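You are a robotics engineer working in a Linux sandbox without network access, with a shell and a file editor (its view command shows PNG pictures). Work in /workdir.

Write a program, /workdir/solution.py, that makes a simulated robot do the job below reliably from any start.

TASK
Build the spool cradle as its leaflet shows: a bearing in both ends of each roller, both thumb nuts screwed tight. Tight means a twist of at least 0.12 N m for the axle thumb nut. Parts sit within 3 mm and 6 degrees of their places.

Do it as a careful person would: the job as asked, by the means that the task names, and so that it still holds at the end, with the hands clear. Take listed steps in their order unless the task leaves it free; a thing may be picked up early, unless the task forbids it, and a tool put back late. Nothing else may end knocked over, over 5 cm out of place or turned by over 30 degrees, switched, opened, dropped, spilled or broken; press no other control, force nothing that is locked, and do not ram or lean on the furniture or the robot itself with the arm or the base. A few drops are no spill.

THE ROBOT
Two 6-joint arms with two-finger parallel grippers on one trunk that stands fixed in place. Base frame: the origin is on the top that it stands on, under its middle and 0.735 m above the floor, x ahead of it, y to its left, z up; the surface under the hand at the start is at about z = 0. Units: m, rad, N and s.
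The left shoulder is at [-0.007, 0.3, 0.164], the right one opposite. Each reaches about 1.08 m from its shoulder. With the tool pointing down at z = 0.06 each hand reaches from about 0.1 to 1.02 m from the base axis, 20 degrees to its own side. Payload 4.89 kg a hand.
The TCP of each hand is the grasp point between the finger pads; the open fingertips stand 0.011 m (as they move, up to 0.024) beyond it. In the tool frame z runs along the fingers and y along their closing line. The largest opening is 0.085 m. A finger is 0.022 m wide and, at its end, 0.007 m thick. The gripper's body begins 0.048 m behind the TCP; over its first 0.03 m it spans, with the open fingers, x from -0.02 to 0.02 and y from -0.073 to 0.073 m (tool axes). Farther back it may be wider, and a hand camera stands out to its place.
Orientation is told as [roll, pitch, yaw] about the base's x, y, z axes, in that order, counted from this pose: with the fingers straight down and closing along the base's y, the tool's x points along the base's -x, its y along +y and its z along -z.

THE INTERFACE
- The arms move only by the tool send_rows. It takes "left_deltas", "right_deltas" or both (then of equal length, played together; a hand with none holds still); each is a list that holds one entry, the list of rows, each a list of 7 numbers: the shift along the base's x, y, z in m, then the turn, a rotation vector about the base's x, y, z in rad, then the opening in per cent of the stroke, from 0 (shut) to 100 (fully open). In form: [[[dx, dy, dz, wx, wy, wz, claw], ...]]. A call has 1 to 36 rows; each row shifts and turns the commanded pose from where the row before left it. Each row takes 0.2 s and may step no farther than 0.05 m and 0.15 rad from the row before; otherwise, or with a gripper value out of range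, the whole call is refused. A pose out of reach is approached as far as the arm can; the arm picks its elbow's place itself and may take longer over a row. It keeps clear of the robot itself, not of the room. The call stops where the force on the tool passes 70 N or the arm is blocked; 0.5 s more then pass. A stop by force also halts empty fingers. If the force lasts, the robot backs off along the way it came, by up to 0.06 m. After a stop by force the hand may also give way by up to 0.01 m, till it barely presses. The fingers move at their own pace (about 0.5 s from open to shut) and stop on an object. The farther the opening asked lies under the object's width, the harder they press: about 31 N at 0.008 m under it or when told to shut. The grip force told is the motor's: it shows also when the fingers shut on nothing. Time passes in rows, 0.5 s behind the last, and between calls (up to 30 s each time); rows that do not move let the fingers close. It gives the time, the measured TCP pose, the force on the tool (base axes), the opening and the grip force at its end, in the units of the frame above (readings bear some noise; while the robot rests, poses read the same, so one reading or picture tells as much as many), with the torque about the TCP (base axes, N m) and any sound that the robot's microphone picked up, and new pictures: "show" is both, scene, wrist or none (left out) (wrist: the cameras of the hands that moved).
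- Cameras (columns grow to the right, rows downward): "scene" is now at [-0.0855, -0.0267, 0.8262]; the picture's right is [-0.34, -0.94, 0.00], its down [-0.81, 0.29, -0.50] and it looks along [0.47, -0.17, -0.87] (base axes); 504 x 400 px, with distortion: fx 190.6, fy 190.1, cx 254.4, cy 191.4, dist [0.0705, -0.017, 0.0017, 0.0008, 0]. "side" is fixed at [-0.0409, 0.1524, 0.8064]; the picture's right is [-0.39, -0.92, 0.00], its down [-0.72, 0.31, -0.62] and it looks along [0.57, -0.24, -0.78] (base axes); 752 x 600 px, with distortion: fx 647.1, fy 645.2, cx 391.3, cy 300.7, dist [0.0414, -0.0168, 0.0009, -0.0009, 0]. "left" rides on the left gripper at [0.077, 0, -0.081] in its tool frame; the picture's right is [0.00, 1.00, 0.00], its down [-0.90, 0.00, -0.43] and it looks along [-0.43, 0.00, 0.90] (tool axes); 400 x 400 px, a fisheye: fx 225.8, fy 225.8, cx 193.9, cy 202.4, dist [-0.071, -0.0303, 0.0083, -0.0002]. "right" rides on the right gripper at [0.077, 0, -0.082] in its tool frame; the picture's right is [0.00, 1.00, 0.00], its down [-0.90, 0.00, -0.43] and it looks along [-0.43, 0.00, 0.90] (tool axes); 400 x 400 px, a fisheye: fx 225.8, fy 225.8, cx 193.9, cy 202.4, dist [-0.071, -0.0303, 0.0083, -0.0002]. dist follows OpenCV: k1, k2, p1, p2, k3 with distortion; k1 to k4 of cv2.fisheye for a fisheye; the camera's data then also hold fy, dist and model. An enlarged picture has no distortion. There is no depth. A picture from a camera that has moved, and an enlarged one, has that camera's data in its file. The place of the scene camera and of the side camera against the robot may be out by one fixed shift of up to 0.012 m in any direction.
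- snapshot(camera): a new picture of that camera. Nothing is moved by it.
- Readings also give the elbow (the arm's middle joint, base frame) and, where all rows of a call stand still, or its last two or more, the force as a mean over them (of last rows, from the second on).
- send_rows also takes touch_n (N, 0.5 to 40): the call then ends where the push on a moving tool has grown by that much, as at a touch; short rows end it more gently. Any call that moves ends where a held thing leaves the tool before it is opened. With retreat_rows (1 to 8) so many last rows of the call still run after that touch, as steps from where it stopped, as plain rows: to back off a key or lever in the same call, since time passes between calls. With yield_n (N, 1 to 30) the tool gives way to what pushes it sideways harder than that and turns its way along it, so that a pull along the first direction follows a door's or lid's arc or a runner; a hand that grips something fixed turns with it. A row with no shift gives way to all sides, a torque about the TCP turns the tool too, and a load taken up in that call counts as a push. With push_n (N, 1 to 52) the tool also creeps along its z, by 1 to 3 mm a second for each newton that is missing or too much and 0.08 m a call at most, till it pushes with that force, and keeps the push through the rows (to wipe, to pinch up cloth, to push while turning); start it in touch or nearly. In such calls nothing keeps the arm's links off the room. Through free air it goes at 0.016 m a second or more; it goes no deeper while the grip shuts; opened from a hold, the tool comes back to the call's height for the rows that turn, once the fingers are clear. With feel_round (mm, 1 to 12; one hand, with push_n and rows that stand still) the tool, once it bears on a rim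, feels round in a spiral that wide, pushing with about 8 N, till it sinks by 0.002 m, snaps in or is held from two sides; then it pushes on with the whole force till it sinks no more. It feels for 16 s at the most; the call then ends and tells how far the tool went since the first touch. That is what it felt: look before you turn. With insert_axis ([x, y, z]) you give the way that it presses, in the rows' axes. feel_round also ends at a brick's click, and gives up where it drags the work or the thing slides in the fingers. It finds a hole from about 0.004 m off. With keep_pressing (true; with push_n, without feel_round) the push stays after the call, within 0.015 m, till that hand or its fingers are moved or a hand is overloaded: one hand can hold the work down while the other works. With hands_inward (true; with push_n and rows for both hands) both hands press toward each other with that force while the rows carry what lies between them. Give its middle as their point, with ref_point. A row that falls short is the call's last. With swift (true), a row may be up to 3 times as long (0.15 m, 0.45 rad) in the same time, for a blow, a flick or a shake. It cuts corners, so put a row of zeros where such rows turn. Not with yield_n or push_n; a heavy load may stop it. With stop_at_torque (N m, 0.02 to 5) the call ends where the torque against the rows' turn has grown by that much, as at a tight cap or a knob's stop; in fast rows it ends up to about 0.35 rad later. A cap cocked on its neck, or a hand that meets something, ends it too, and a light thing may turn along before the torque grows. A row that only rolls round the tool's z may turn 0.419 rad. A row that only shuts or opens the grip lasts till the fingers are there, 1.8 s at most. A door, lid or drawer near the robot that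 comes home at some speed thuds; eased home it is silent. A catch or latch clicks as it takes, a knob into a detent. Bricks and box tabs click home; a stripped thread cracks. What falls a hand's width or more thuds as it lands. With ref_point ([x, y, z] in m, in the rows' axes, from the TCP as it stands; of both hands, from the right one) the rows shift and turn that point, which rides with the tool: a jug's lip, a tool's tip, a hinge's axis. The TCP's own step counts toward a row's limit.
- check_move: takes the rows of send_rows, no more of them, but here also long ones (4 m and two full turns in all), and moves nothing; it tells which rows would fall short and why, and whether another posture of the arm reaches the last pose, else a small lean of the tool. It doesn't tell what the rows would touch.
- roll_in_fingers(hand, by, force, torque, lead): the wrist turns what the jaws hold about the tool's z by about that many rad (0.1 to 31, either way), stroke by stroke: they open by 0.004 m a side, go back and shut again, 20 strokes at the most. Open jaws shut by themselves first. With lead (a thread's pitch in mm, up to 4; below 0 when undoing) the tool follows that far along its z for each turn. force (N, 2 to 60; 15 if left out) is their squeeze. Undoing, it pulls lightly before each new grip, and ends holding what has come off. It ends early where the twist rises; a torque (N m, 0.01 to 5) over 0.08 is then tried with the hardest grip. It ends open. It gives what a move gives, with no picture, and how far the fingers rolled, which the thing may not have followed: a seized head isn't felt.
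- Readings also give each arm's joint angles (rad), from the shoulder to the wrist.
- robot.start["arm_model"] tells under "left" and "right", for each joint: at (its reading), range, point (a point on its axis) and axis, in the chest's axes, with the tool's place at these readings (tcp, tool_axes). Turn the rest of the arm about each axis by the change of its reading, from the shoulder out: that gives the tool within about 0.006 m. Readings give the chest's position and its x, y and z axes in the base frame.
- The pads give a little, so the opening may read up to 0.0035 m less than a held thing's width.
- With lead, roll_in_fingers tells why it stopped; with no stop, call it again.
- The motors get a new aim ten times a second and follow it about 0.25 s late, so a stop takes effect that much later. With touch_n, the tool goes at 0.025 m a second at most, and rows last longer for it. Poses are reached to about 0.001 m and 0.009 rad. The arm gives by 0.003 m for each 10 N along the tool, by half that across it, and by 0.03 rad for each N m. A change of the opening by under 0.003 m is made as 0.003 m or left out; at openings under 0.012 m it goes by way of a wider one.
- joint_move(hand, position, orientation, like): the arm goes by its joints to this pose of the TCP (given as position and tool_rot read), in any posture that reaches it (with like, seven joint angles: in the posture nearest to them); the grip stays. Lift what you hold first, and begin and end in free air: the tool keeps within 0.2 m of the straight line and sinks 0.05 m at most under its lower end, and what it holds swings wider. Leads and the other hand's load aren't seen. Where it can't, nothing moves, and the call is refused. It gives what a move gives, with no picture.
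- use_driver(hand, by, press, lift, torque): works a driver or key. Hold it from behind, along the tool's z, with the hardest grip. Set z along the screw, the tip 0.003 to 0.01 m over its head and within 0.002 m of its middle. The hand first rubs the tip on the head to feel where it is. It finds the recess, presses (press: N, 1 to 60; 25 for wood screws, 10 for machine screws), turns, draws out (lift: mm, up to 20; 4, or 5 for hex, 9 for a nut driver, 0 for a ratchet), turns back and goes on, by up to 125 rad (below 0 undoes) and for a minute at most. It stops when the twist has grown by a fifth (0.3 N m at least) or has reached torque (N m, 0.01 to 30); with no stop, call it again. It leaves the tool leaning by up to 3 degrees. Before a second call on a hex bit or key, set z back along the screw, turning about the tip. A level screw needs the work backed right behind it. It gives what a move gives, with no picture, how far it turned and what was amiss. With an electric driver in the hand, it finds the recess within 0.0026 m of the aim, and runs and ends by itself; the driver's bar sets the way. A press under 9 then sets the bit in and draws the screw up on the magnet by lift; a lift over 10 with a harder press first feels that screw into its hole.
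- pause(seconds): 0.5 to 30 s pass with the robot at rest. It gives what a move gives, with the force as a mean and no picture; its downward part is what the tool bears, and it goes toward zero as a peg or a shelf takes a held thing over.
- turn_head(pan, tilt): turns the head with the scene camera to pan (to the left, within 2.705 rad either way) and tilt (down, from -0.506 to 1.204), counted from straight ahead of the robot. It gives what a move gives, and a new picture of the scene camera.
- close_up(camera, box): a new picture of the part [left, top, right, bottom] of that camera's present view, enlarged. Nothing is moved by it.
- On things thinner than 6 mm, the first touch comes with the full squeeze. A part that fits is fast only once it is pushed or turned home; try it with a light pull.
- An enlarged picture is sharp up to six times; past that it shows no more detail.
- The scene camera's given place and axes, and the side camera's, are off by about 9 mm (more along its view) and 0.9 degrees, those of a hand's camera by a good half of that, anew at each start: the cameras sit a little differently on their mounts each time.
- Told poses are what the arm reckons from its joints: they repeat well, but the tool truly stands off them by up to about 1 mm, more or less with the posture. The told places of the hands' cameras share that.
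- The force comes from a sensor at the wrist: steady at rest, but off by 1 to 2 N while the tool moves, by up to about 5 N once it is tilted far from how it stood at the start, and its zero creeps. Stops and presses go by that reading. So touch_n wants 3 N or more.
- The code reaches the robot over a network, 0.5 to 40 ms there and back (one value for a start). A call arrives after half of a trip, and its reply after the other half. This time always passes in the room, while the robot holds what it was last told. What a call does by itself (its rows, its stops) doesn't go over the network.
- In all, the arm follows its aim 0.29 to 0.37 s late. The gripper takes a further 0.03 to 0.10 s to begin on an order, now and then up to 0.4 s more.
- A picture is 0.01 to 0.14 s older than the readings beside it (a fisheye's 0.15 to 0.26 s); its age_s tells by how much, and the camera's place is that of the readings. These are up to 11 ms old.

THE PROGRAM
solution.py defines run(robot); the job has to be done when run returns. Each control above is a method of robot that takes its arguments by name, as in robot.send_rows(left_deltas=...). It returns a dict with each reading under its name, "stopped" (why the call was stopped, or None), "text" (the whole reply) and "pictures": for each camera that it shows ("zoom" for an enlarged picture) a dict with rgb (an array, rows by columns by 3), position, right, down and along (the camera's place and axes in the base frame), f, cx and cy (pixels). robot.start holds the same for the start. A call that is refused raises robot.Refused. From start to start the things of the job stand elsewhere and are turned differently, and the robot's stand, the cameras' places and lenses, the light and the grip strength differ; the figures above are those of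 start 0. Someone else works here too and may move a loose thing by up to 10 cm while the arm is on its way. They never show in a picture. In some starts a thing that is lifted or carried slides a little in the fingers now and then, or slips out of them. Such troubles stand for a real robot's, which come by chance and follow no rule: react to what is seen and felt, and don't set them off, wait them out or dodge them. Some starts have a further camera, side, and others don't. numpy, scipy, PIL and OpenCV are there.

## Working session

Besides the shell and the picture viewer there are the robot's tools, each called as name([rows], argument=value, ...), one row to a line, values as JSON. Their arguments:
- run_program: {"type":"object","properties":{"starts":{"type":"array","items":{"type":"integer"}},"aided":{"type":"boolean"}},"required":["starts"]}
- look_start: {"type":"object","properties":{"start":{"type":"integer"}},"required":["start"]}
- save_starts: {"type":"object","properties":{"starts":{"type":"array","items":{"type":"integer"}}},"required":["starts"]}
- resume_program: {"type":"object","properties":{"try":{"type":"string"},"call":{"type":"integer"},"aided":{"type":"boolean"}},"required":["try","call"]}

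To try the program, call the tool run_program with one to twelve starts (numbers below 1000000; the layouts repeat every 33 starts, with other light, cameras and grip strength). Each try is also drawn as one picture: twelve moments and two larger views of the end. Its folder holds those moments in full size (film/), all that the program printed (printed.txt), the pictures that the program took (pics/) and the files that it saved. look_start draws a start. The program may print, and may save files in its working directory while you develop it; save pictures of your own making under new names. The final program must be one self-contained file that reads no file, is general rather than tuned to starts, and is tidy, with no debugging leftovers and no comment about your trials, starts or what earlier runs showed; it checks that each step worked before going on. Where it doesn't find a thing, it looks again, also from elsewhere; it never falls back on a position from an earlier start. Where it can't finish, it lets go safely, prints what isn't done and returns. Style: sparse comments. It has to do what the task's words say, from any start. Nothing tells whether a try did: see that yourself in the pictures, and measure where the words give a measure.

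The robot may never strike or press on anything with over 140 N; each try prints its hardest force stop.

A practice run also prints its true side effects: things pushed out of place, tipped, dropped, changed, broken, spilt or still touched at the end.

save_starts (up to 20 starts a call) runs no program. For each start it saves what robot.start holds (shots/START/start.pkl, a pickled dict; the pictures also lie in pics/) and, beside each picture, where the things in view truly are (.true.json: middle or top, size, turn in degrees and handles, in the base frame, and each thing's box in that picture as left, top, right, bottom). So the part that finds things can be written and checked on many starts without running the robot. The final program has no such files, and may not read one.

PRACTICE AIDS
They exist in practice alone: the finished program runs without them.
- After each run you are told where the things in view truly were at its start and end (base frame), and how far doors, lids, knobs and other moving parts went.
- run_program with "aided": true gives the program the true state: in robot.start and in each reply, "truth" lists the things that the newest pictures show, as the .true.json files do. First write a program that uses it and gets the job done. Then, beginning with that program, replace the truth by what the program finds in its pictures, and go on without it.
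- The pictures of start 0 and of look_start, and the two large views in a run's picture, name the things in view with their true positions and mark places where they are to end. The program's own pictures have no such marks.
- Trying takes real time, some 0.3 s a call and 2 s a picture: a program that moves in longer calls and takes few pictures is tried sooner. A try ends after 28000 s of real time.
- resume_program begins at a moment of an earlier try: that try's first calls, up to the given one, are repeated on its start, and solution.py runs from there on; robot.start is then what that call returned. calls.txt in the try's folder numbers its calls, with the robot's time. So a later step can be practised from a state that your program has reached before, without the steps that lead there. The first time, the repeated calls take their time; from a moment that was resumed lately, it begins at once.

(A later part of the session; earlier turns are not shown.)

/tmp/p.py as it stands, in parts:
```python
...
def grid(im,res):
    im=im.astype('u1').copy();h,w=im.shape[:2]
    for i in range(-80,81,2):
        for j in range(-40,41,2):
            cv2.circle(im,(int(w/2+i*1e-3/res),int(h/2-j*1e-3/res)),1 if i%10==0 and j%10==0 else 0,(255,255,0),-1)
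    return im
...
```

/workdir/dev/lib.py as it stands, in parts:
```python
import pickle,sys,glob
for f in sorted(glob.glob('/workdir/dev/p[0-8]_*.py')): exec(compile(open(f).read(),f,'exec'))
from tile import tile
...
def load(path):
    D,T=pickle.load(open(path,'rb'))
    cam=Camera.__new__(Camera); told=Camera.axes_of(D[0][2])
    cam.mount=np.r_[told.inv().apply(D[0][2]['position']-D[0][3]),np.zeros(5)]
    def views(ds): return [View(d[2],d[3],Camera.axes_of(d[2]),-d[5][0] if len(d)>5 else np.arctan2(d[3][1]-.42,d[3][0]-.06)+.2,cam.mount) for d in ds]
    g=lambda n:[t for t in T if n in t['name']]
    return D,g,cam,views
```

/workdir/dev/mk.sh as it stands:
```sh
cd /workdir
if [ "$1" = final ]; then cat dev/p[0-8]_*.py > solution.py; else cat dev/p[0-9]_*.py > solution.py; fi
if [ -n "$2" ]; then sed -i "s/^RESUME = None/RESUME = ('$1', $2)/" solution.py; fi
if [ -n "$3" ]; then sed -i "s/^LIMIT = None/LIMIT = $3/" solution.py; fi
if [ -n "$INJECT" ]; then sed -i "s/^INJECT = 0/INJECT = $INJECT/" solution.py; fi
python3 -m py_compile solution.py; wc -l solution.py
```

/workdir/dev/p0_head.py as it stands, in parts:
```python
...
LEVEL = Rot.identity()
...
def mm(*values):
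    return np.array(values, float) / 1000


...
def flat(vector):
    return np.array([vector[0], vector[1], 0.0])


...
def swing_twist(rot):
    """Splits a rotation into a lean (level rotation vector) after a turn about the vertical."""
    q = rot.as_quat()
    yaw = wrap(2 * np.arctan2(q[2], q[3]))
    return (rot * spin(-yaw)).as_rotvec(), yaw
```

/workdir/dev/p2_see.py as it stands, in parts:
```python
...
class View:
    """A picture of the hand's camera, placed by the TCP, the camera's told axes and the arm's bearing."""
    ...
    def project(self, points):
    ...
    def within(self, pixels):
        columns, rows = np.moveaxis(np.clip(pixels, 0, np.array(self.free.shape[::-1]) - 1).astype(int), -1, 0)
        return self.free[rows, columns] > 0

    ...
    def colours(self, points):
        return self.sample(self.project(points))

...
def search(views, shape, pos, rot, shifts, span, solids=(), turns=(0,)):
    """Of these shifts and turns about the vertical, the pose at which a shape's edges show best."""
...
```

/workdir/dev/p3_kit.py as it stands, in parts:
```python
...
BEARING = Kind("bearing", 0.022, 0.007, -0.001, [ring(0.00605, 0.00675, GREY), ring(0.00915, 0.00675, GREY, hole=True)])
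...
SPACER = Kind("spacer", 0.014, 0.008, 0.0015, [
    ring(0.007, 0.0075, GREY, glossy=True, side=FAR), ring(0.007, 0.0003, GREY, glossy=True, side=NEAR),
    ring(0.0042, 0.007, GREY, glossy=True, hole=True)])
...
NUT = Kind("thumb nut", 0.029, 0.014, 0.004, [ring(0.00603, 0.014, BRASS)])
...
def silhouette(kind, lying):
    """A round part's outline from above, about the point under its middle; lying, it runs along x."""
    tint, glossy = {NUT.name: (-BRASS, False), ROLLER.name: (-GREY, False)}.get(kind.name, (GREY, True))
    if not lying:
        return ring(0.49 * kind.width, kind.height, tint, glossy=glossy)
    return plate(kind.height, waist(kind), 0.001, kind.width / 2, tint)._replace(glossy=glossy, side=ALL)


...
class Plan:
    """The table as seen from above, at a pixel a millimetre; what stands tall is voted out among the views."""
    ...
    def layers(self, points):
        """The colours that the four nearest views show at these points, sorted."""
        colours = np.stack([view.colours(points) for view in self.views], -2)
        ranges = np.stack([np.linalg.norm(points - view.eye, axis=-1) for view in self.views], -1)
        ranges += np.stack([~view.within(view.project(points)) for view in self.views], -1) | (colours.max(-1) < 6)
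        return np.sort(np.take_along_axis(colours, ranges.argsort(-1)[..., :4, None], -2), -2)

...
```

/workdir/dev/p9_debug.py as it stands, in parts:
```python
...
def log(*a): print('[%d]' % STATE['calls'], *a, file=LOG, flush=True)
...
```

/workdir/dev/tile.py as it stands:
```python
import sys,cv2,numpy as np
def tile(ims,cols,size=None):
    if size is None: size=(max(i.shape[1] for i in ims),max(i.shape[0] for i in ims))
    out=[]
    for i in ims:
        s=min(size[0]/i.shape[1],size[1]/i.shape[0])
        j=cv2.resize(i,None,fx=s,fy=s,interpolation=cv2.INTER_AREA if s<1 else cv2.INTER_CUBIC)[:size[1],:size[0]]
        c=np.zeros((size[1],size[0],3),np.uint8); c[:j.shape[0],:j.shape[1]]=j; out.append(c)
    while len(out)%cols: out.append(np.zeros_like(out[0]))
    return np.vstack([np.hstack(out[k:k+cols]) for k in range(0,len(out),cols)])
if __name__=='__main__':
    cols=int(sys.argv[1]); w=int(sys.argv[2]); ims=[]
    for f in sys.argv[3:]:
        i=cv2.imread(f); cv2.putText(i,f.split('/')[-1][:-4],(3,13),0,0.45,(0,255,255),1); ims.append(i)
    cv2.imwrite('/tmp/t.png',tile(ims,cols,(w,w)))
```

run_program(starts=[99,100,102,104,106,108,109,110], aided=true)

```text
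start 99: the program ran to its end; ended at 288 s after 168 calls; force stops 0; side effects: cr bearing2 on the floor; cr spacer0 on the floor; cr nut0 on the floor; cr nut1 on the floor; picture: runs/045_start99/film.png
truly, at the start (base frame, m): cradle frame middle [0.33, -0.197, 0.055], turned 162.0 degrees; sealed roller bearing middle [0.678, -0.029, 0.015], turned 169.0 degrees; sealed roller bearing middle [0.637, -0.021, 0.015], turned 169.0 degrees; sealed roller bearing middle [0.67, -0.07, 0.015], turned 169.0 degrees; sealed roller bearing middle [0.629, -0.062, 0.015], turned 169.0 degrees; flanged roller middle [0.272, -0.082, 0.036], turned -114.0 degrees; axle spacer middle [0.483, -0.078, 0.004], turned 151.0 degrees; brace bar middle [0.659, -0.125, 0.051], turned 169.0 degrees; flanged roller middle [0.544, -0.19, 0.036], turned 123.0 degrees; axle spacer middle [0.187, -0.104, 0.004], turned 37.0 degrees; brace bar middle [0.618, -0.117, 0.051], turned 169.0 degrees; cradle cheek middle [0.339, 0.022, 0.004], turned -13.0 degrees; axle thumb nut middle [0.517, 0.023, 0.007], turned -107.0 degrees; axle thumb nut middle [0.255, -0.28, 0.007], turned 3.0 degrees; spool cradle leaflet middle [0.546, -0.414, 0.133], turned -170.0 degrees; bearing rack middle [0.648, -0.073, 0.011], turned 169.0 degrees
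truly, at the end (base frame, m): cradle frame middle [0.33, -0.197, 0.055], turned 162.0 degrees; sealed roller bearing middle [0.495, 0.025, 0.004], turned -146.0 degrees; sealed roller bearing middle [0.654, 0.044, 0.004], turned 171.0 degrees; sealed roller bearing middle [0.543, 0.196, -0.725], turned 88.0 degrees; sealed roller bearing middle [0.189, -0.037, 0.004], turned -108.0 degrees; flanged roller middle [0.272, -0.082, 0.036], turned -114.0 degrees; axle spacer middle [-0.538, 0.735, -0.731], turned -58.0 degrees; brace bar middle [0.659, -0.125, 0.051], turned 169.0 degrees; flanged roller middle [0.544, -0.19, 0.036], turned 123.0 degrees; axle spacer middle [0.145, -0.192, 0.004], turned 48.0 degrees; brace bar middle [0.618, -0.117, 0.051], turned 169.0 degrees; cradle cheek middle [0.338, 0.023, 0.004], turned -14.0 degrees; axle thumb nut middle [1.287, -0.659, -0.728], turned 109.0 degrees; axle thumb nut middle [0.146, 0.08, -0.72], turned -91.0 degrees; green grease pot middle [0.055, 0.085, 0.03], turned 90.0 degrees; yellow glue stick middle [0.0, 0.125, 0.044], turned 90.0 degrees
spacer the spacer is not between the fingers
bearing [495  25   4] 0; bearing [654  44   4] 180; bearing [ 543  196 -725] 90; bearing [189 -37   4] 180; spacer [-538  735 -731] 180; spacer [ 145 -192    4] 0; nut [1287 -659 -728] 0; nut [ 146   80 -720] 90;

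start 100: the program ran to its end; ended at 308 s after 189 calls; force stops 0; side effects: cr bearing1 on the floor; picture: runs/045_start100/film.png
truly, at the start (base frame, m): cradle frame middle [0.456, -0.16, 0.055], turned -135.0 degrees; sealed roller bearing middle [0.656, 0.012, 0.015], turned 168.0 degrees; sealed roller bearing middle [0.615, 0.021, 0.015], turned 168.0 degrees; sealed roller bearing middle [0.647, -0.029, 0.015], turned 168.0 degrees; sealed roller bearing middle [0.606, -0.02, 0.015], turned 168.0 degrees; flanged roller middle [0.333, -0.108, 0.036], turned -117.0 degrees; axle spacer middle [0.567, -0.17, 0.004], turned -30.0 degrees; brace bar middle [0.635, -0.083, 0.051], turned 168.0 degrees; flanged roller middle [0.312, -0.028, 0.036], turned 169.0 degrees; axle spacer middle [0.167, -0.181, 0.004], turned 98.0 degrees; brace bar middle [0.594, -0.075, 0.051], turned 168.0 degrees; cradle cheek middle [0.436, -0.027, 0.004], turned -173.0 degrees; axle thumb nut middle [0.179, -0.058, 0.007], turned 76.0 degrees; axle thumb nut middle [0.253, -0.206, 0.007], turned 168.0 degrees; spool cradle leaflet middle [0.403, -0.402, 0.133], turned 165.0 degrees; bearing rack middle [0.625, -0.031, 0.011], turned 168.0 degrees
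truly, at the end (base frame, m): cradle frame middle [0.456, -0.16, 0.055], turned -135.0 degrees; sealed roller bearing middle [0.44, -0.032, 0.012], turned -95.0 degrees; sealed roller bearing middle [-0.084, -0.045, -0.725], turned 21.0 degrees; sealed roller bearing middle [0.366, -0.113, 0.004], turned -174.0 degrees; sealed roller bearing middle [0.61, 0.074, 0.004], turned 109.0 degrees; flanged roller middle [0.339, -0.1, 0.036], turned -109.0 degrees; axle spacer middle [0.486, 0.059, 0.006], turned -133.0 degrees; brace bar middle [0.635, -0.083, 0.051], turned 168.0 degrees; flanged roller middle [0.312, -0.028, 0.036], turned 169.0 degrees; axle spacer middle [0.347, -0.155, 0.004], turned 138.0 degrees; brace bar middle [0.594, -0.075, 0.051], turned 168.0 degrees; cradle cheek middle [0.436, -0.027, 0.004], turned -173.0 degrees; axle thumb nut middle [0.323, -0.196, 0.007], turned 31.0 degrees; axle thumb nut middle [0.377, -0.026, 0.015], turned -55.0 degrees; bearing rack middle [0.625, -0.031, 0.011], turned 168.0 degrees; green grease pot middle [0.055, 0.085, 0.03], turned 90.0 degrees
bearing [440 -32  12] 0; bearing [ -84  -45 -725] 90; bearing [ 366 -113    4] 180; bearing [610  74   4] 180; spacer [486  59   6] 90; spacer [ 347 -155    4] 0; nut [ 323 -196    7] 0; nut [377 -26  15] 180;

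start 102: the program ran to its end; ended at 256 s after 146 calls; force stops 0; side effects: cr nut1 on the floor; picture: runs/045_start102/film.png
truly, at the start (base frame, m): cradle frame middle [0.48, -0.164, 0.055], turned -20.0 degrees; sealed roller bearing middle [0.678, 0.017, 0.015], turned 164.0 degrees; sealed roller bearing middle [0.637, 0.029, 0.015], turned 164.0 degrees; sealed roller bearing middle [0.666, -0.023, 0.015], turned 164.0 degrees; sealed roller bearing middle [0.625, -0.012, 0.015], turned 164.0 degrees; flanged roller middle [0.274, 0.006, 0.036], turned 23.0 degrees; axle spacer middle [0.271, -0.099, 0.004], turned 144.0 degrees; brace bar middle [0.65, -0.077, 0.051], turned 164.0 degrees; flanged roller middle [0.291, -0.2, 0.036], turned -150.0 degrees; axle spacer middle [0.349, -0.114, 0.004], turned 60.0 degrees; brace bar middle [0.61, -0.065, 0.051], turned 164.0 degrees; cradle cheek middle [0.482, 0.008, 0.004], turned 1.0 degrees; axle thumb nut middle [0.415, -0.074, 0.007], turned 85.0 degrees; axle thumb nut middle [0.159, 0.006, 0.007], turned 30.0 degrees; spool cradle leaflet middle [0.498, -0.403, 0.133], turned 172.0 degrees; bearing rack middle [0.644, -0.024, 0.011], turned 164.0 degrees
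truly, at the end (base frame, m): 
spacer the fingers met something beside the spacer

start 104: the program ran to its end; ended at 308 s after 183 calls; force stops 0; side effects: cr bearing1 on the floor; cr nut0 on the floor; picture: runs/045_start104/film.png
truly, at the start (base frame, m): cradle frame middle [0.326, -0.176, 0.055], turned 170.0 degrees; sealed roller bearing middle [0.646, 0.008, 0.015], turned 152.0 degrees; sealed roller bearing middle [0.609, 0.028, 0.015], turned 152.0 degrees; sealed roller bearing middle [0.627, -0.029, 0.015], turned 152.0 degrees; sealed roller bearing middle [0.59, -0.009, 0.015], turned 152.0 degrees; flanged roller middle [0.511, -0.191, 0.036], turned 161.0 degrees; axle spacer middle [0.265, 0.054, 0.004], turned 109.0 degrees; brace bar middle [0.601, -0.078, 0.051], turned 152.0 degrees; flanged roller middle [0.251, -0.094, 0.036], turned 35.0 degrees; axle spacer middle [0.166, 0.035, 0.004], turned -111.0 degrees; brace bar middle [0.563, -0.059, 0.051], turned 152.0 degrees; cradle cheek middle [0.42, -0.005, 0.004], turned 21.0 degrees; axle thumb nut middle [0.247, -0.005, 0.007], turned 15.0 degrees; axle thumb nut middle [0.176, -0.1, 0.007], turned -13.0 degrees; spool cradle leaflet middle [0.427, -0.42, 0.133], turned 164.0 degrees; bearing rack middle [0.605, -0.025, 0.011], turned 152.0 degrees
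truly, at the end (base frame, m): cradle frame middle [0.326, -0.176, 0.055], turned 170.0 degrees; sealed roller bearing middle [0.36, -0.223, 0.004], turned 52.0 degrees; sealed roller bearing middle [1.088, -0.032, -0.725], turned -14.0 degrees; sealed roller bearing middle [0.585, -0.049, 0.009], turned 93.0 degrees; sealed roller bearing middle [0.38, -0.098, 0.004], turned 113.0 degrees; flanged roller middle [0.511, -0.191, 0.036], turned 161.0 degrees; axle spacer middle [0.488, -0.074, 0.004], turned 38.0 degrees; brace bar middle [0.601, -0.078, 0.051], turned 152.0 degrees; flanged roller middle [0.251, -0.094, 0.036], turned 35.0 degrees; axle spacer middle [0.174, -0.041, 0.004], turned -110.0 degrees; brace bar middle [0.563, -0.059, 0.051], turned 152.0 degrees; cradle cheek middle [0.42, -0.005, 0.004], turned 21.0 degrees; axle thumb nut middle [0.063, 0.466, -0.728], turned 2.0 degrees; axle thumb nut middle [0.335, 0.046, 0.007], turned -43.0 degrees; green grease pot middle [0.055, 0.085, 0.03], turned 90.0 degrees; bearing rack middle [0.605, -0.025, 0.011], turned 152.0 degrees
spacer the spacer is not between the fingers
bearing the hand did not get through (stopped in row 4 (left hand): the held thing left the tool; the commanded pose is now the measured one)
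bearing [ 360 -223    4] 0; bearing [1088  -32 -725] 90; bearing [585 -49   9] 0; bearing [380 -98   4] 0; spacer [488 -74   4] 180; spacer [174 -41   4] 0; nut [  63  466 -728] 180; nut [335  46   7] 180;

start 106: the program ran to its end; ended at 323 s after 192 calls; force stops 0; side effects: cr bearing1 on the floor; picture: runs/045_start106/film.png
truly, at the start (base frame, m): cradle frame middle [0.421, -0.166, 0.055], turned 46.0 degrees; sealed roller bearing middle [0.655, 0.014, 0.015], turned -176.0 degrees; sealed roller bearing middle [0.613, 0.012, 0.015], turned -176.0 degrees; sealed roller bearing middle [0.658, -0.027, 0.015], turned -176.0 degrees; sealed roller bearing middle [0.616, -0.03, 0.015], turned -176.0 degrees; flanged roller middle [0.177, -0.176, 0.036], turned 151.0 degrees; axle spacer middle [0.274, -0.028, 0.004], turned -130.0 degrees; brace bar middle [0.662, -0.083, 0.051], turned -176.0 degrees; flanged roller middle [0.496, -0.054, 0.036], turned -115.0 degrees; axle spacer middle [0.341, 0.001, 0.004], turned 114.0 degrees; brace bar middle [0.62, -0.086, 0.051], turned -176.0 degrees; cradle cheek middle [0.504, 0.021, 0.004], turned -3.0 degrees; axle thumb nut middle [0.241, -0.164, 0.007], turned -163.0 degrees; axle thumb nut middle [0.345, -0.044, 0.007], turned -28.0 degrees; spool cradle leaflet middle [0.392, -0.406, 0.133], turned 163.0 degrees; bearing rack middle [0.637, -0.036, 0.011], turned -176.0 degrees
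truly, at the end (base frame, m): cradle frame middle [0.421, -0.166, 0.055], turned 46.0 degrees; sealed roller bearing middle [0.262, 0.031, 0.01], turned -89.0 degrees; sealed roller bearing middle [0.244, -0.118, -0.725], turned 27.0 degrees; sealed roller bearing middle [0.236, 0.067, 0.01], turned 132.0 degrees; sealed roller bearing middle [0.236, -0.028, 0.004], turned 0.0 degrees; flanged roller middle [0.177, -0.176, 0.036], turned 151.0 degrees; axle spacer middle [0.425, 0.052, 0.004], turned -97.0 degrees; brace bar middle [0.662, -0.083, 0.051], turned -176.0 degrees; flanged roller middle [0.496, -0.054, 0.036], turned -115.0 degrees; axle spacer middle [0.268, 0.052, 0.004], turned 46.0 degrees; brace bar middle [0.62, -0.086, 0.051], turned -176.0 degrees; cradle cheek middle [0.504, 0.021, 0.004], turned -3.0 degrees; axle thumb nut middle [0.214, -0.206, 0.007], turned 101.0 degrees; axle thumb nut middle [0.511, -0.133, 0.007], turned 80.0 degrees; bearing rack middle [0.637, -0.036, 0.011], turned -176.0 degrees; spool cradle leaflet middle [0.392, -0.406, 0.133], turned 163.0 degrees
thumb nut the hand did not get through (stopped in row 7 (left hand): the held thing left the tool; the commanded pose is now the measured one)
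bearing [262  31  10] 90; bearing [ 244 -118 -725] 90; bearing [236  67  10] 90; bearing [236 -28   4] 0; spacer [425  52   4] 0; spacer [268  52   4] 0; nut [ 214 -206    7] 180; nut [ 511 -133    7] 180;

start 108: the program ran to its end; ended at 301 s after 180 calls; force stops 0; side effects: cr bearing0 on the floor; cr bearing2 on the floor; picture: runs/045_start108/film.png
truly, at the start (base frame, m): cradle frame middle [0.4, -0.108, 0.055], turned 1.0 degrees; sealed roller bearing middle [0.604, -0.02, 0.015], turned -159.0 degrees; sealed roller bearing middle [0.564, -0.035, 0.015], turned -159.0 degrees; sealed roller bearing middle [0.619, -0.059, 0.015], turned -159.0 degrees; sealed roller bearing middle [0.58, -0.074, 0.015], turned -159.0 degrees; flanged roller middle [0.316, -0.237, 0.036], turned 76.0 degrees; axle spacer middle [0.473, -0.031, 0.004], turned -78.0 degrees; brace bar middle [0.639, -0.111, 0.051], turned -159.0 degrees; flanged roller middle [0.188, -0.23, 0.036], turned -79.0 degrees; axle spacer middle [0.168, 0.04, 0.004], turned 3.0 degrees; brace bar middle [0.6, -0.126, 0.051], turned -159.0 degrees; cradle cheek middle [0.359, 0.004, 0.004], turned -178.0 degrees; axle thumb nut middle [0.492, -0.213, 0.007], turned 44.0 degrees; axle thumb nut middle [0.251, -0.066, 0.007], turned -126.0 degrees; spool cradle leaflet middle [0.501, -0.397, 0.133], turned 178.0 degrees; bearing rack middle [0.602, -0.073, 0.011], turned -159.0 degrees
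truly, at the end (base frame, m): cradle frame middle [0.4, -0.108, 0.055], turned 1.0 degrees; sealed roller bearing middle [0.296, 0.017, -0.731], turned -49.0 degrees; sealed roller bearing middle [0.407, -0.043, 0.004], turned -37.0 degrees; sealed roller bearing middle [0.487, 0.537, -0.731], turned -76.0 degrees; sealed roller bearing middle [0.535, -0.015, 0.007], turned -160.0 degrees; flanged roller middle [0.316, -0.237, 0.036], turned 76.0 degrees; axle spacer middle [0.271, -0.009, 0.004], turned 176.0 degrees; brace bar middle [0.639, -0.111, 0.051], turned -159.0 degrees; flanged roller middle [0.188, -0.23, 0.036], turned -79.0 degrees; axle spacer middle [0.378, -0.038, 0.004], turned 143.0 degrees; brace bar middle [0.6, -0.126, 0.051], turned -159.0 degrees; cradle cheek middle [0.359, 0.004, 0.004], turned -178.0 degrees; axle thumb nut middle [0.447, -0.282, 0.007], turned -120.0 degrees; axle thumb nut middle [0.277, 0.05, 0.007], turned -45.0 degrees; green grease pot middle [0.055, 0.085, 0.03], turned 90.0 degrees; small alcohol bottle middle [0.05, 0.185, 0.045], turned 90.0 degrees
thumb nut the thumb nut is not between the fingers
bearing [ 296   17 -731] 180; bearing [407 -43   4] 0; bearing [ 487  537 -731] 180; bearing [535 -15   7] 162; spacer [271  -9   4] 0; spacer [378 -38   4] 0; nut [ 447 -282    7] 180; nut [277  50   7] 0;

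start 109: the program ran to its end; ended at 254 s after 150 calls; force stops 0; side effects: cr nut0 on the floor; picture: runs/045_start109/film.png
truly, at the start (base frame, m): cradle frame middle [0.379, -0.089, 0.055], turned 0.0 degrees; sealed roller bearing middle [0.629, -0.074, 0.015], turned -166.0 degrees; sealed roller bearing middle [0.588, -0.085, 0.015], turned -166.0 degrees; sealed roller bearing middle [0.639, -0.115, 0.015], turned -166.0 degrees; sealed roller bearing middle [0.599, -0.125, 0.015], turned -166.0 degrees; flanged roller middle [0.418, -0.187, 0.036], turned 93.0 degrees; axle spacer middle [0.598, -0.007, 0.004], turned 141.0 degrees; brace bar middle [0.653, -0.169, 0.051], turned -166.0 degrees; flanged roller middle [0.184, -0.068, 0.036], turned 27.0 degrees; axle spacer middle [0.254, -0.036, 0.004], turned 34.0 degrees; brace bar middle [0.612, -0.18, 0.051], turned -166.0 degrees; cradle cheek middle [0.407, -0.006, 0.004], turned -178.0 degrees; axle thumb nut middle [0.301, -0.156, 0.007], turned -158.0 degrees; axle thumb nut middle [0.307, 0.05, 0.007], turned -92.0 degrees; spool cradle leaflet middle [0.458, -0.419, 0.133], turned -176.0 degrees; bearing rack middle [0.621, -0.127, 0.011], turned -166.0 degrees
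truly, at the end (base frame, m): 
spacer the hand did not get through (stopped in row 9 (left hand): the held thing left the tool; the commanded pose is now the measured one)

start 110: the program ran to its end; ended at 255 s after 147 calls; force stops 0; side effects: cr nut0 on the floor; cr nut1 on the floor; picture: runs/045_start110/film.png
truly, at the start (base frame, m): cradle frame middle [0.386, -0.152, 0.055], turned 54.0 degrees; sealed roller bearing middle [0.688, -0.136, 0.015], turned 164.0 degrees; sealed roller bearing middle [0.648, -0.124, 0.015], turned 164.0 degrees; sealed roller bearing middle [0.677, -0.176, 0.015], turned 164.0 degrees; sealed roller bearing middle [0.636, -0.165, 0.015], turned 164.0 degrees; flanged roller middle [0.266, 0.05, 0.036], turned -143.0 degrees; axle spacer middle [0.265, -0.038, 0.004], turned 92.0 degrees; brace bar middle [0.661, -0.23, 0.051], turned 164.0 degrees; flanged roller middle [0.238, -0.168, 0.036], turned -113.0 degrees; axle spacer middle [0.246, -0.112, 0.004], turned 46.0 degrees; brace bar middle [0.621, -0.218, 0.051], turned 164.0 degrees; cradle cheek middle [0.385, 0.045, 0.004], turned 11.0 degrees; axle thumb nut middle [0.518, -0.154, 0.007], turned -97.0 degrees; axle thumb nut middle [0.161, -0.04, 0.007], turned -51.0 degrees; bearing rack middle [0.654, -0.177, 0.011], turned 164.0 degrees; square fan middle [0.85, -0.245, 0.005], turned 175.0 degrees
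truly, at the end (base frame, m):
```

```bash
cd /workdir; ls -la runs/045*/d.pkl | awk '{print $5}' | tr '\n' ' '; sh dev/mk.sh >/dev/null; cat dev/lib.py | head -20; cat > dev/ds.py <<'EOF'
import sys; sys.path.insert(0,'/workdir/dev')
from lib import *
import glob
def unpack(p):
    pic=dict(p[0]); pic['rgb']=cv2.imdecode(pic.pop('png'),1); v=View(pic,*p[1:5]); v.free=np.unpackbits(p[5])[:v.free.size].reshape(v.free.shape); return v
def sets(pre='045'):
    for f in sorted(glob.glob('/workdir/runs/%s*/d.pkl'%pre)): yield f.split('/')[-2][-3:], pickle.load(open(f,'rb'))
if __name__=='__main__':
    ims=[]
    for n,D in sets():
        for t,looks in D['looks']:
            if 10<t['tilt']<170 or ('nut' in t['name'] and len(ims)<99 and (t['tilt']>170 and n in('100','106') or n=='108' and t['tilt']<5)):
                for l in looks:
                    im=unpack(l).picture['rgb'][...,::-1].copy(); h=im.shape[0]; im=im[h//5:-h//5,h//5:-h//5].copy(); cv2.putText(im,'%s %s %d'%(n,t['name'].split()[-1],t['tilt']),(3,18),0,.6,(0,255,255),2); ims.append(im)
    cv2.imwrite('/tmp/t.png',tile(ims,6,(240,240)))
EOF
python3 dev/ds.py
```

```text
7980269 3212778 7402784 7414572 6125200 2942174 2911919 6274779 import pickle,sys,glob
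for f in sorted(glob.glob('/workdir/dev/p[0-8]_*.py')): exec(compile(open(f).read(),f,'exec'))
from tile import tile
np.set_printoptions(precision=2, suppress=True, linewidth=170)
def overlay(view,shape,pos,rot,solids=(),im=None,col=(0,255,255)):
    if im is None: im=np.clip(view.rgb[...,::-1],0,255).astype('u1').copy()
    for e in shape:
        s=view.shown(e,pos,rot,solids)
        for u in view.project(pos+rot.apply(e.points))[s]: cv2.circle(im,tuple((u*16).astype(int).tolist()),10,col,-1,cv2.LINE_AA,4)
    return im
class Fake: pass
def load(path):
    D,T=pickle.load(open(path,'rb'))
    cam=Camera.__new__(Camera); told=Camera.axes_of(D[0][2])
    cam.mount=np.r_[told.inv().apply(D[0][2]['position']-D[0][3]),np.zeros(5)]
    def views(ds): return [View(d[2],d[3],Camera.axes_of(d[2]),-d[5][0] if len(d)>5 else np.arctan2(d[3][1]-.42,d[3][0]-.06)+.2,cam.mount) for d in ds]
    g=lambda n:[t for t in T if n in t['name']]
    return D,g,cam,views
```

View /tmp/t.png

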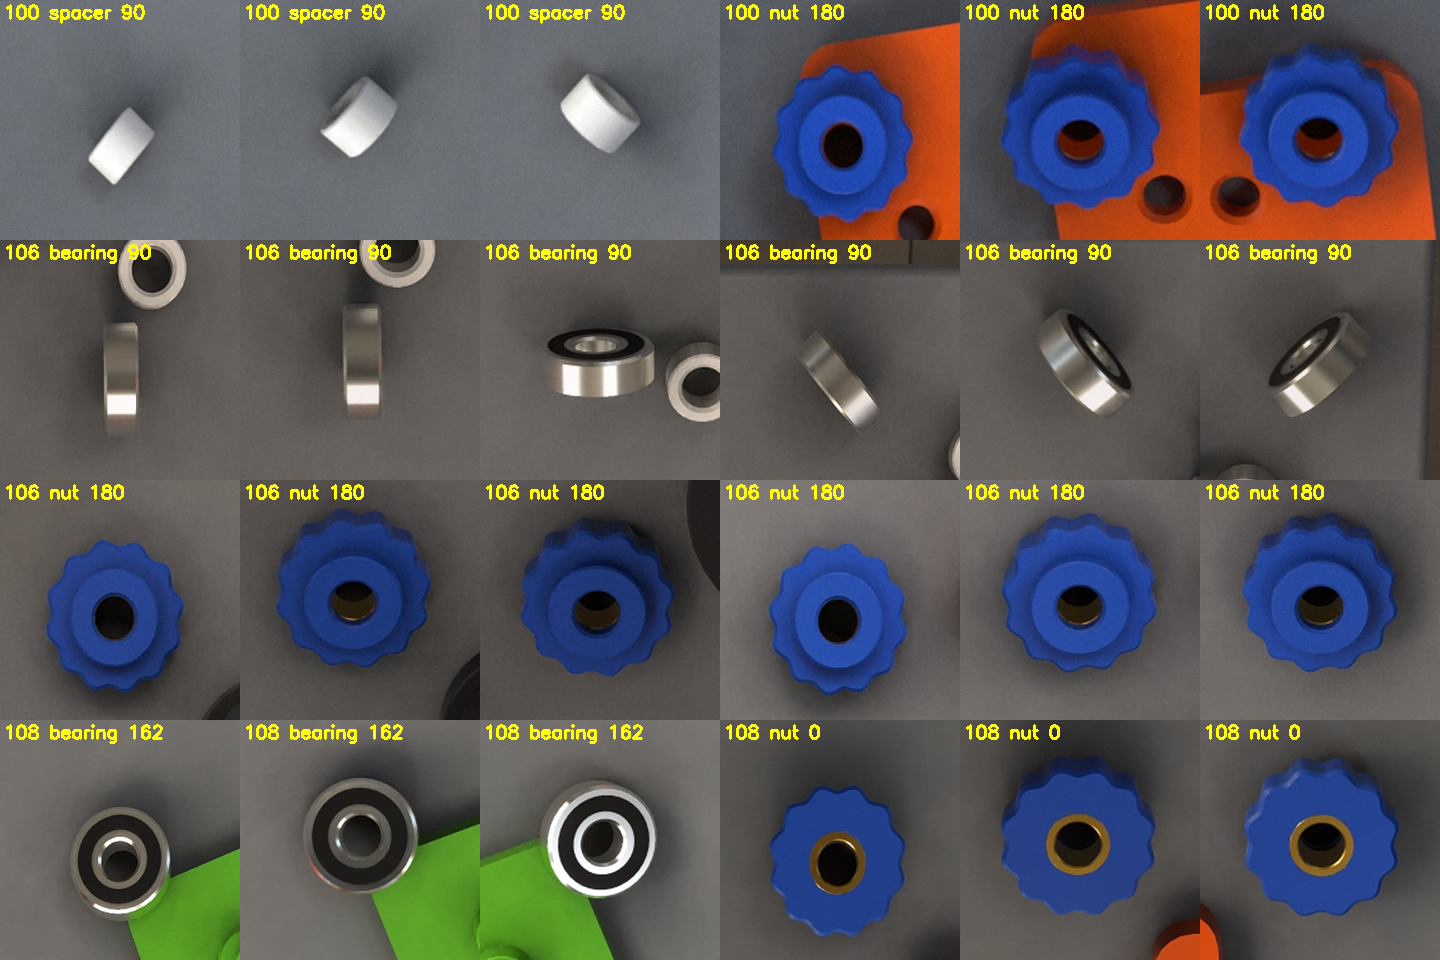

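```bash
cd /workdir; cat > dev/t28.py <<'EOF'
from ds import *
K={'bearing':BEARING,'spacer':SPACER,'nut':NUT}
for n,D in sets():
    for t,looks in D['looks']:
        if not 10<t['tilt']<170 and not ('nut' in t['name'] and t['tilt']>170): continue
        kind=K[t['name'].split()[-1]]; view=unpack(looks[0]); c=np.array(t['centre']); spot=flat(c)+mm(3,-4,0)
        size, reach, step = max(kind.width, kind.height), 0.008 + 0.3 * kind.width, 0.06 * kind.width
        upright, lying = (search([view], [silhouette(kind, lies)], spot, LEVEL, grid(reach, step), 1.3 * step, (), turns) for lies, turns in ((False, [0]), (True, np.arange(0, np.pi, 3 * step / size))))
        print(n,kind.name,t['tilt'],c*1e3,'up',(upright.pos-c)[:2]*1e3,'%.2f'%upright.support,'lying',(lying.pos-c)[:2]*1e3,'%.2f'%lying.support,'%.0f'%np.degrees(swing_twist(lying.rot)[1]))
ims=[]
for n,D in sets():
    if n not in('100','106','108'): continue
    A=Plan([unpack(p) for p in D['before']],0.01); B=Plan([unpack(p) for p in D['after']],0.01)
    la,lb=A.layers(A.points),B.layers(B.points)
    per=[]
    for va,vb in zip(A.views,B.views):
        a,b=(np.log(cv2.GaussianBlur(v.colours(A.points),(0,0),1.0)+12) for v in (va,vb))
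        d=b-a; d-=np.median(d[::8,::8],(0,1)); ok=va.within(va.project(A.points))&vb.within(vb.project(A.points))
        per.append((cv2.blur(abs(d).max(-1),(5,5)),np.linalg.norm(A.points-vb.eye,axis=-1)+~ok))
    d=np.stack([p[0] for p in per],-1); r=np.stack([p[1] for p in per],-1); d=np.sort(np.take_along_axis(d,r.argsort(-1)[...,:4],-1),-1)
    ims+=[np.clip(B.rgb*B.table,0,255).astype('u1')[::-1,:,::-1],cv2.cvtColor(np.clip(d[...,1]*500,0,255).astype('u1')[::-1],cv2.COLOR_GRAY2BGR)]
cv2.imwrite('/tmp/t.png',np.vstack([np.hstack(ims[i:i+2]) for i in (0,2)]))
EOF
cd dev; python3 t28.py
```

```text
100 spacer 90 [486.  59.   6.] up [-0.8  -0.24] 0.64 lying [-0.8  -0.24] 0.92 134
100 thumb nut 180 [377. -26.  15.] up [14.14 -6.78] 0.14 lying [ 8.92 -5.04] 0.34 10
104 thumb nut 180 [335.  46.   7.] up [ 1.96 -3.3 ] 0.14 lying [0.22 0.18] 0.26 93
106 bearing 90 [262.  31.  10.] up [6.88 6.48] 0.46 lying [1.6  3.84] 0.84 0
106 bearing 90 [236.  67.  10.] up [-3.68 -5.4 ] 0.49 lying [-1.04  1.2 ] 0.66 41
106 thumb nut 180 [ 214. -206.    7.] up [1.96 1.92] 0.14 lying [17.62  3.66] 0.17 134
106 thumb nut 180 [ 511. -133.    7.] up [-11.96  -8.52] 0.19 lying [-10.22  -5.04] 0.24 72
108 bearing 162 [535. -15.   7.] up [ 1.6  -0.12] 0.86 lying [5.56 1.2 ] 0.84 93
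108 thumb nut 180 [ 447. -282.    7.] up [ 12.4  -10.26] 0.28 lying [ 8.92 -8.52] 0.40 175
```

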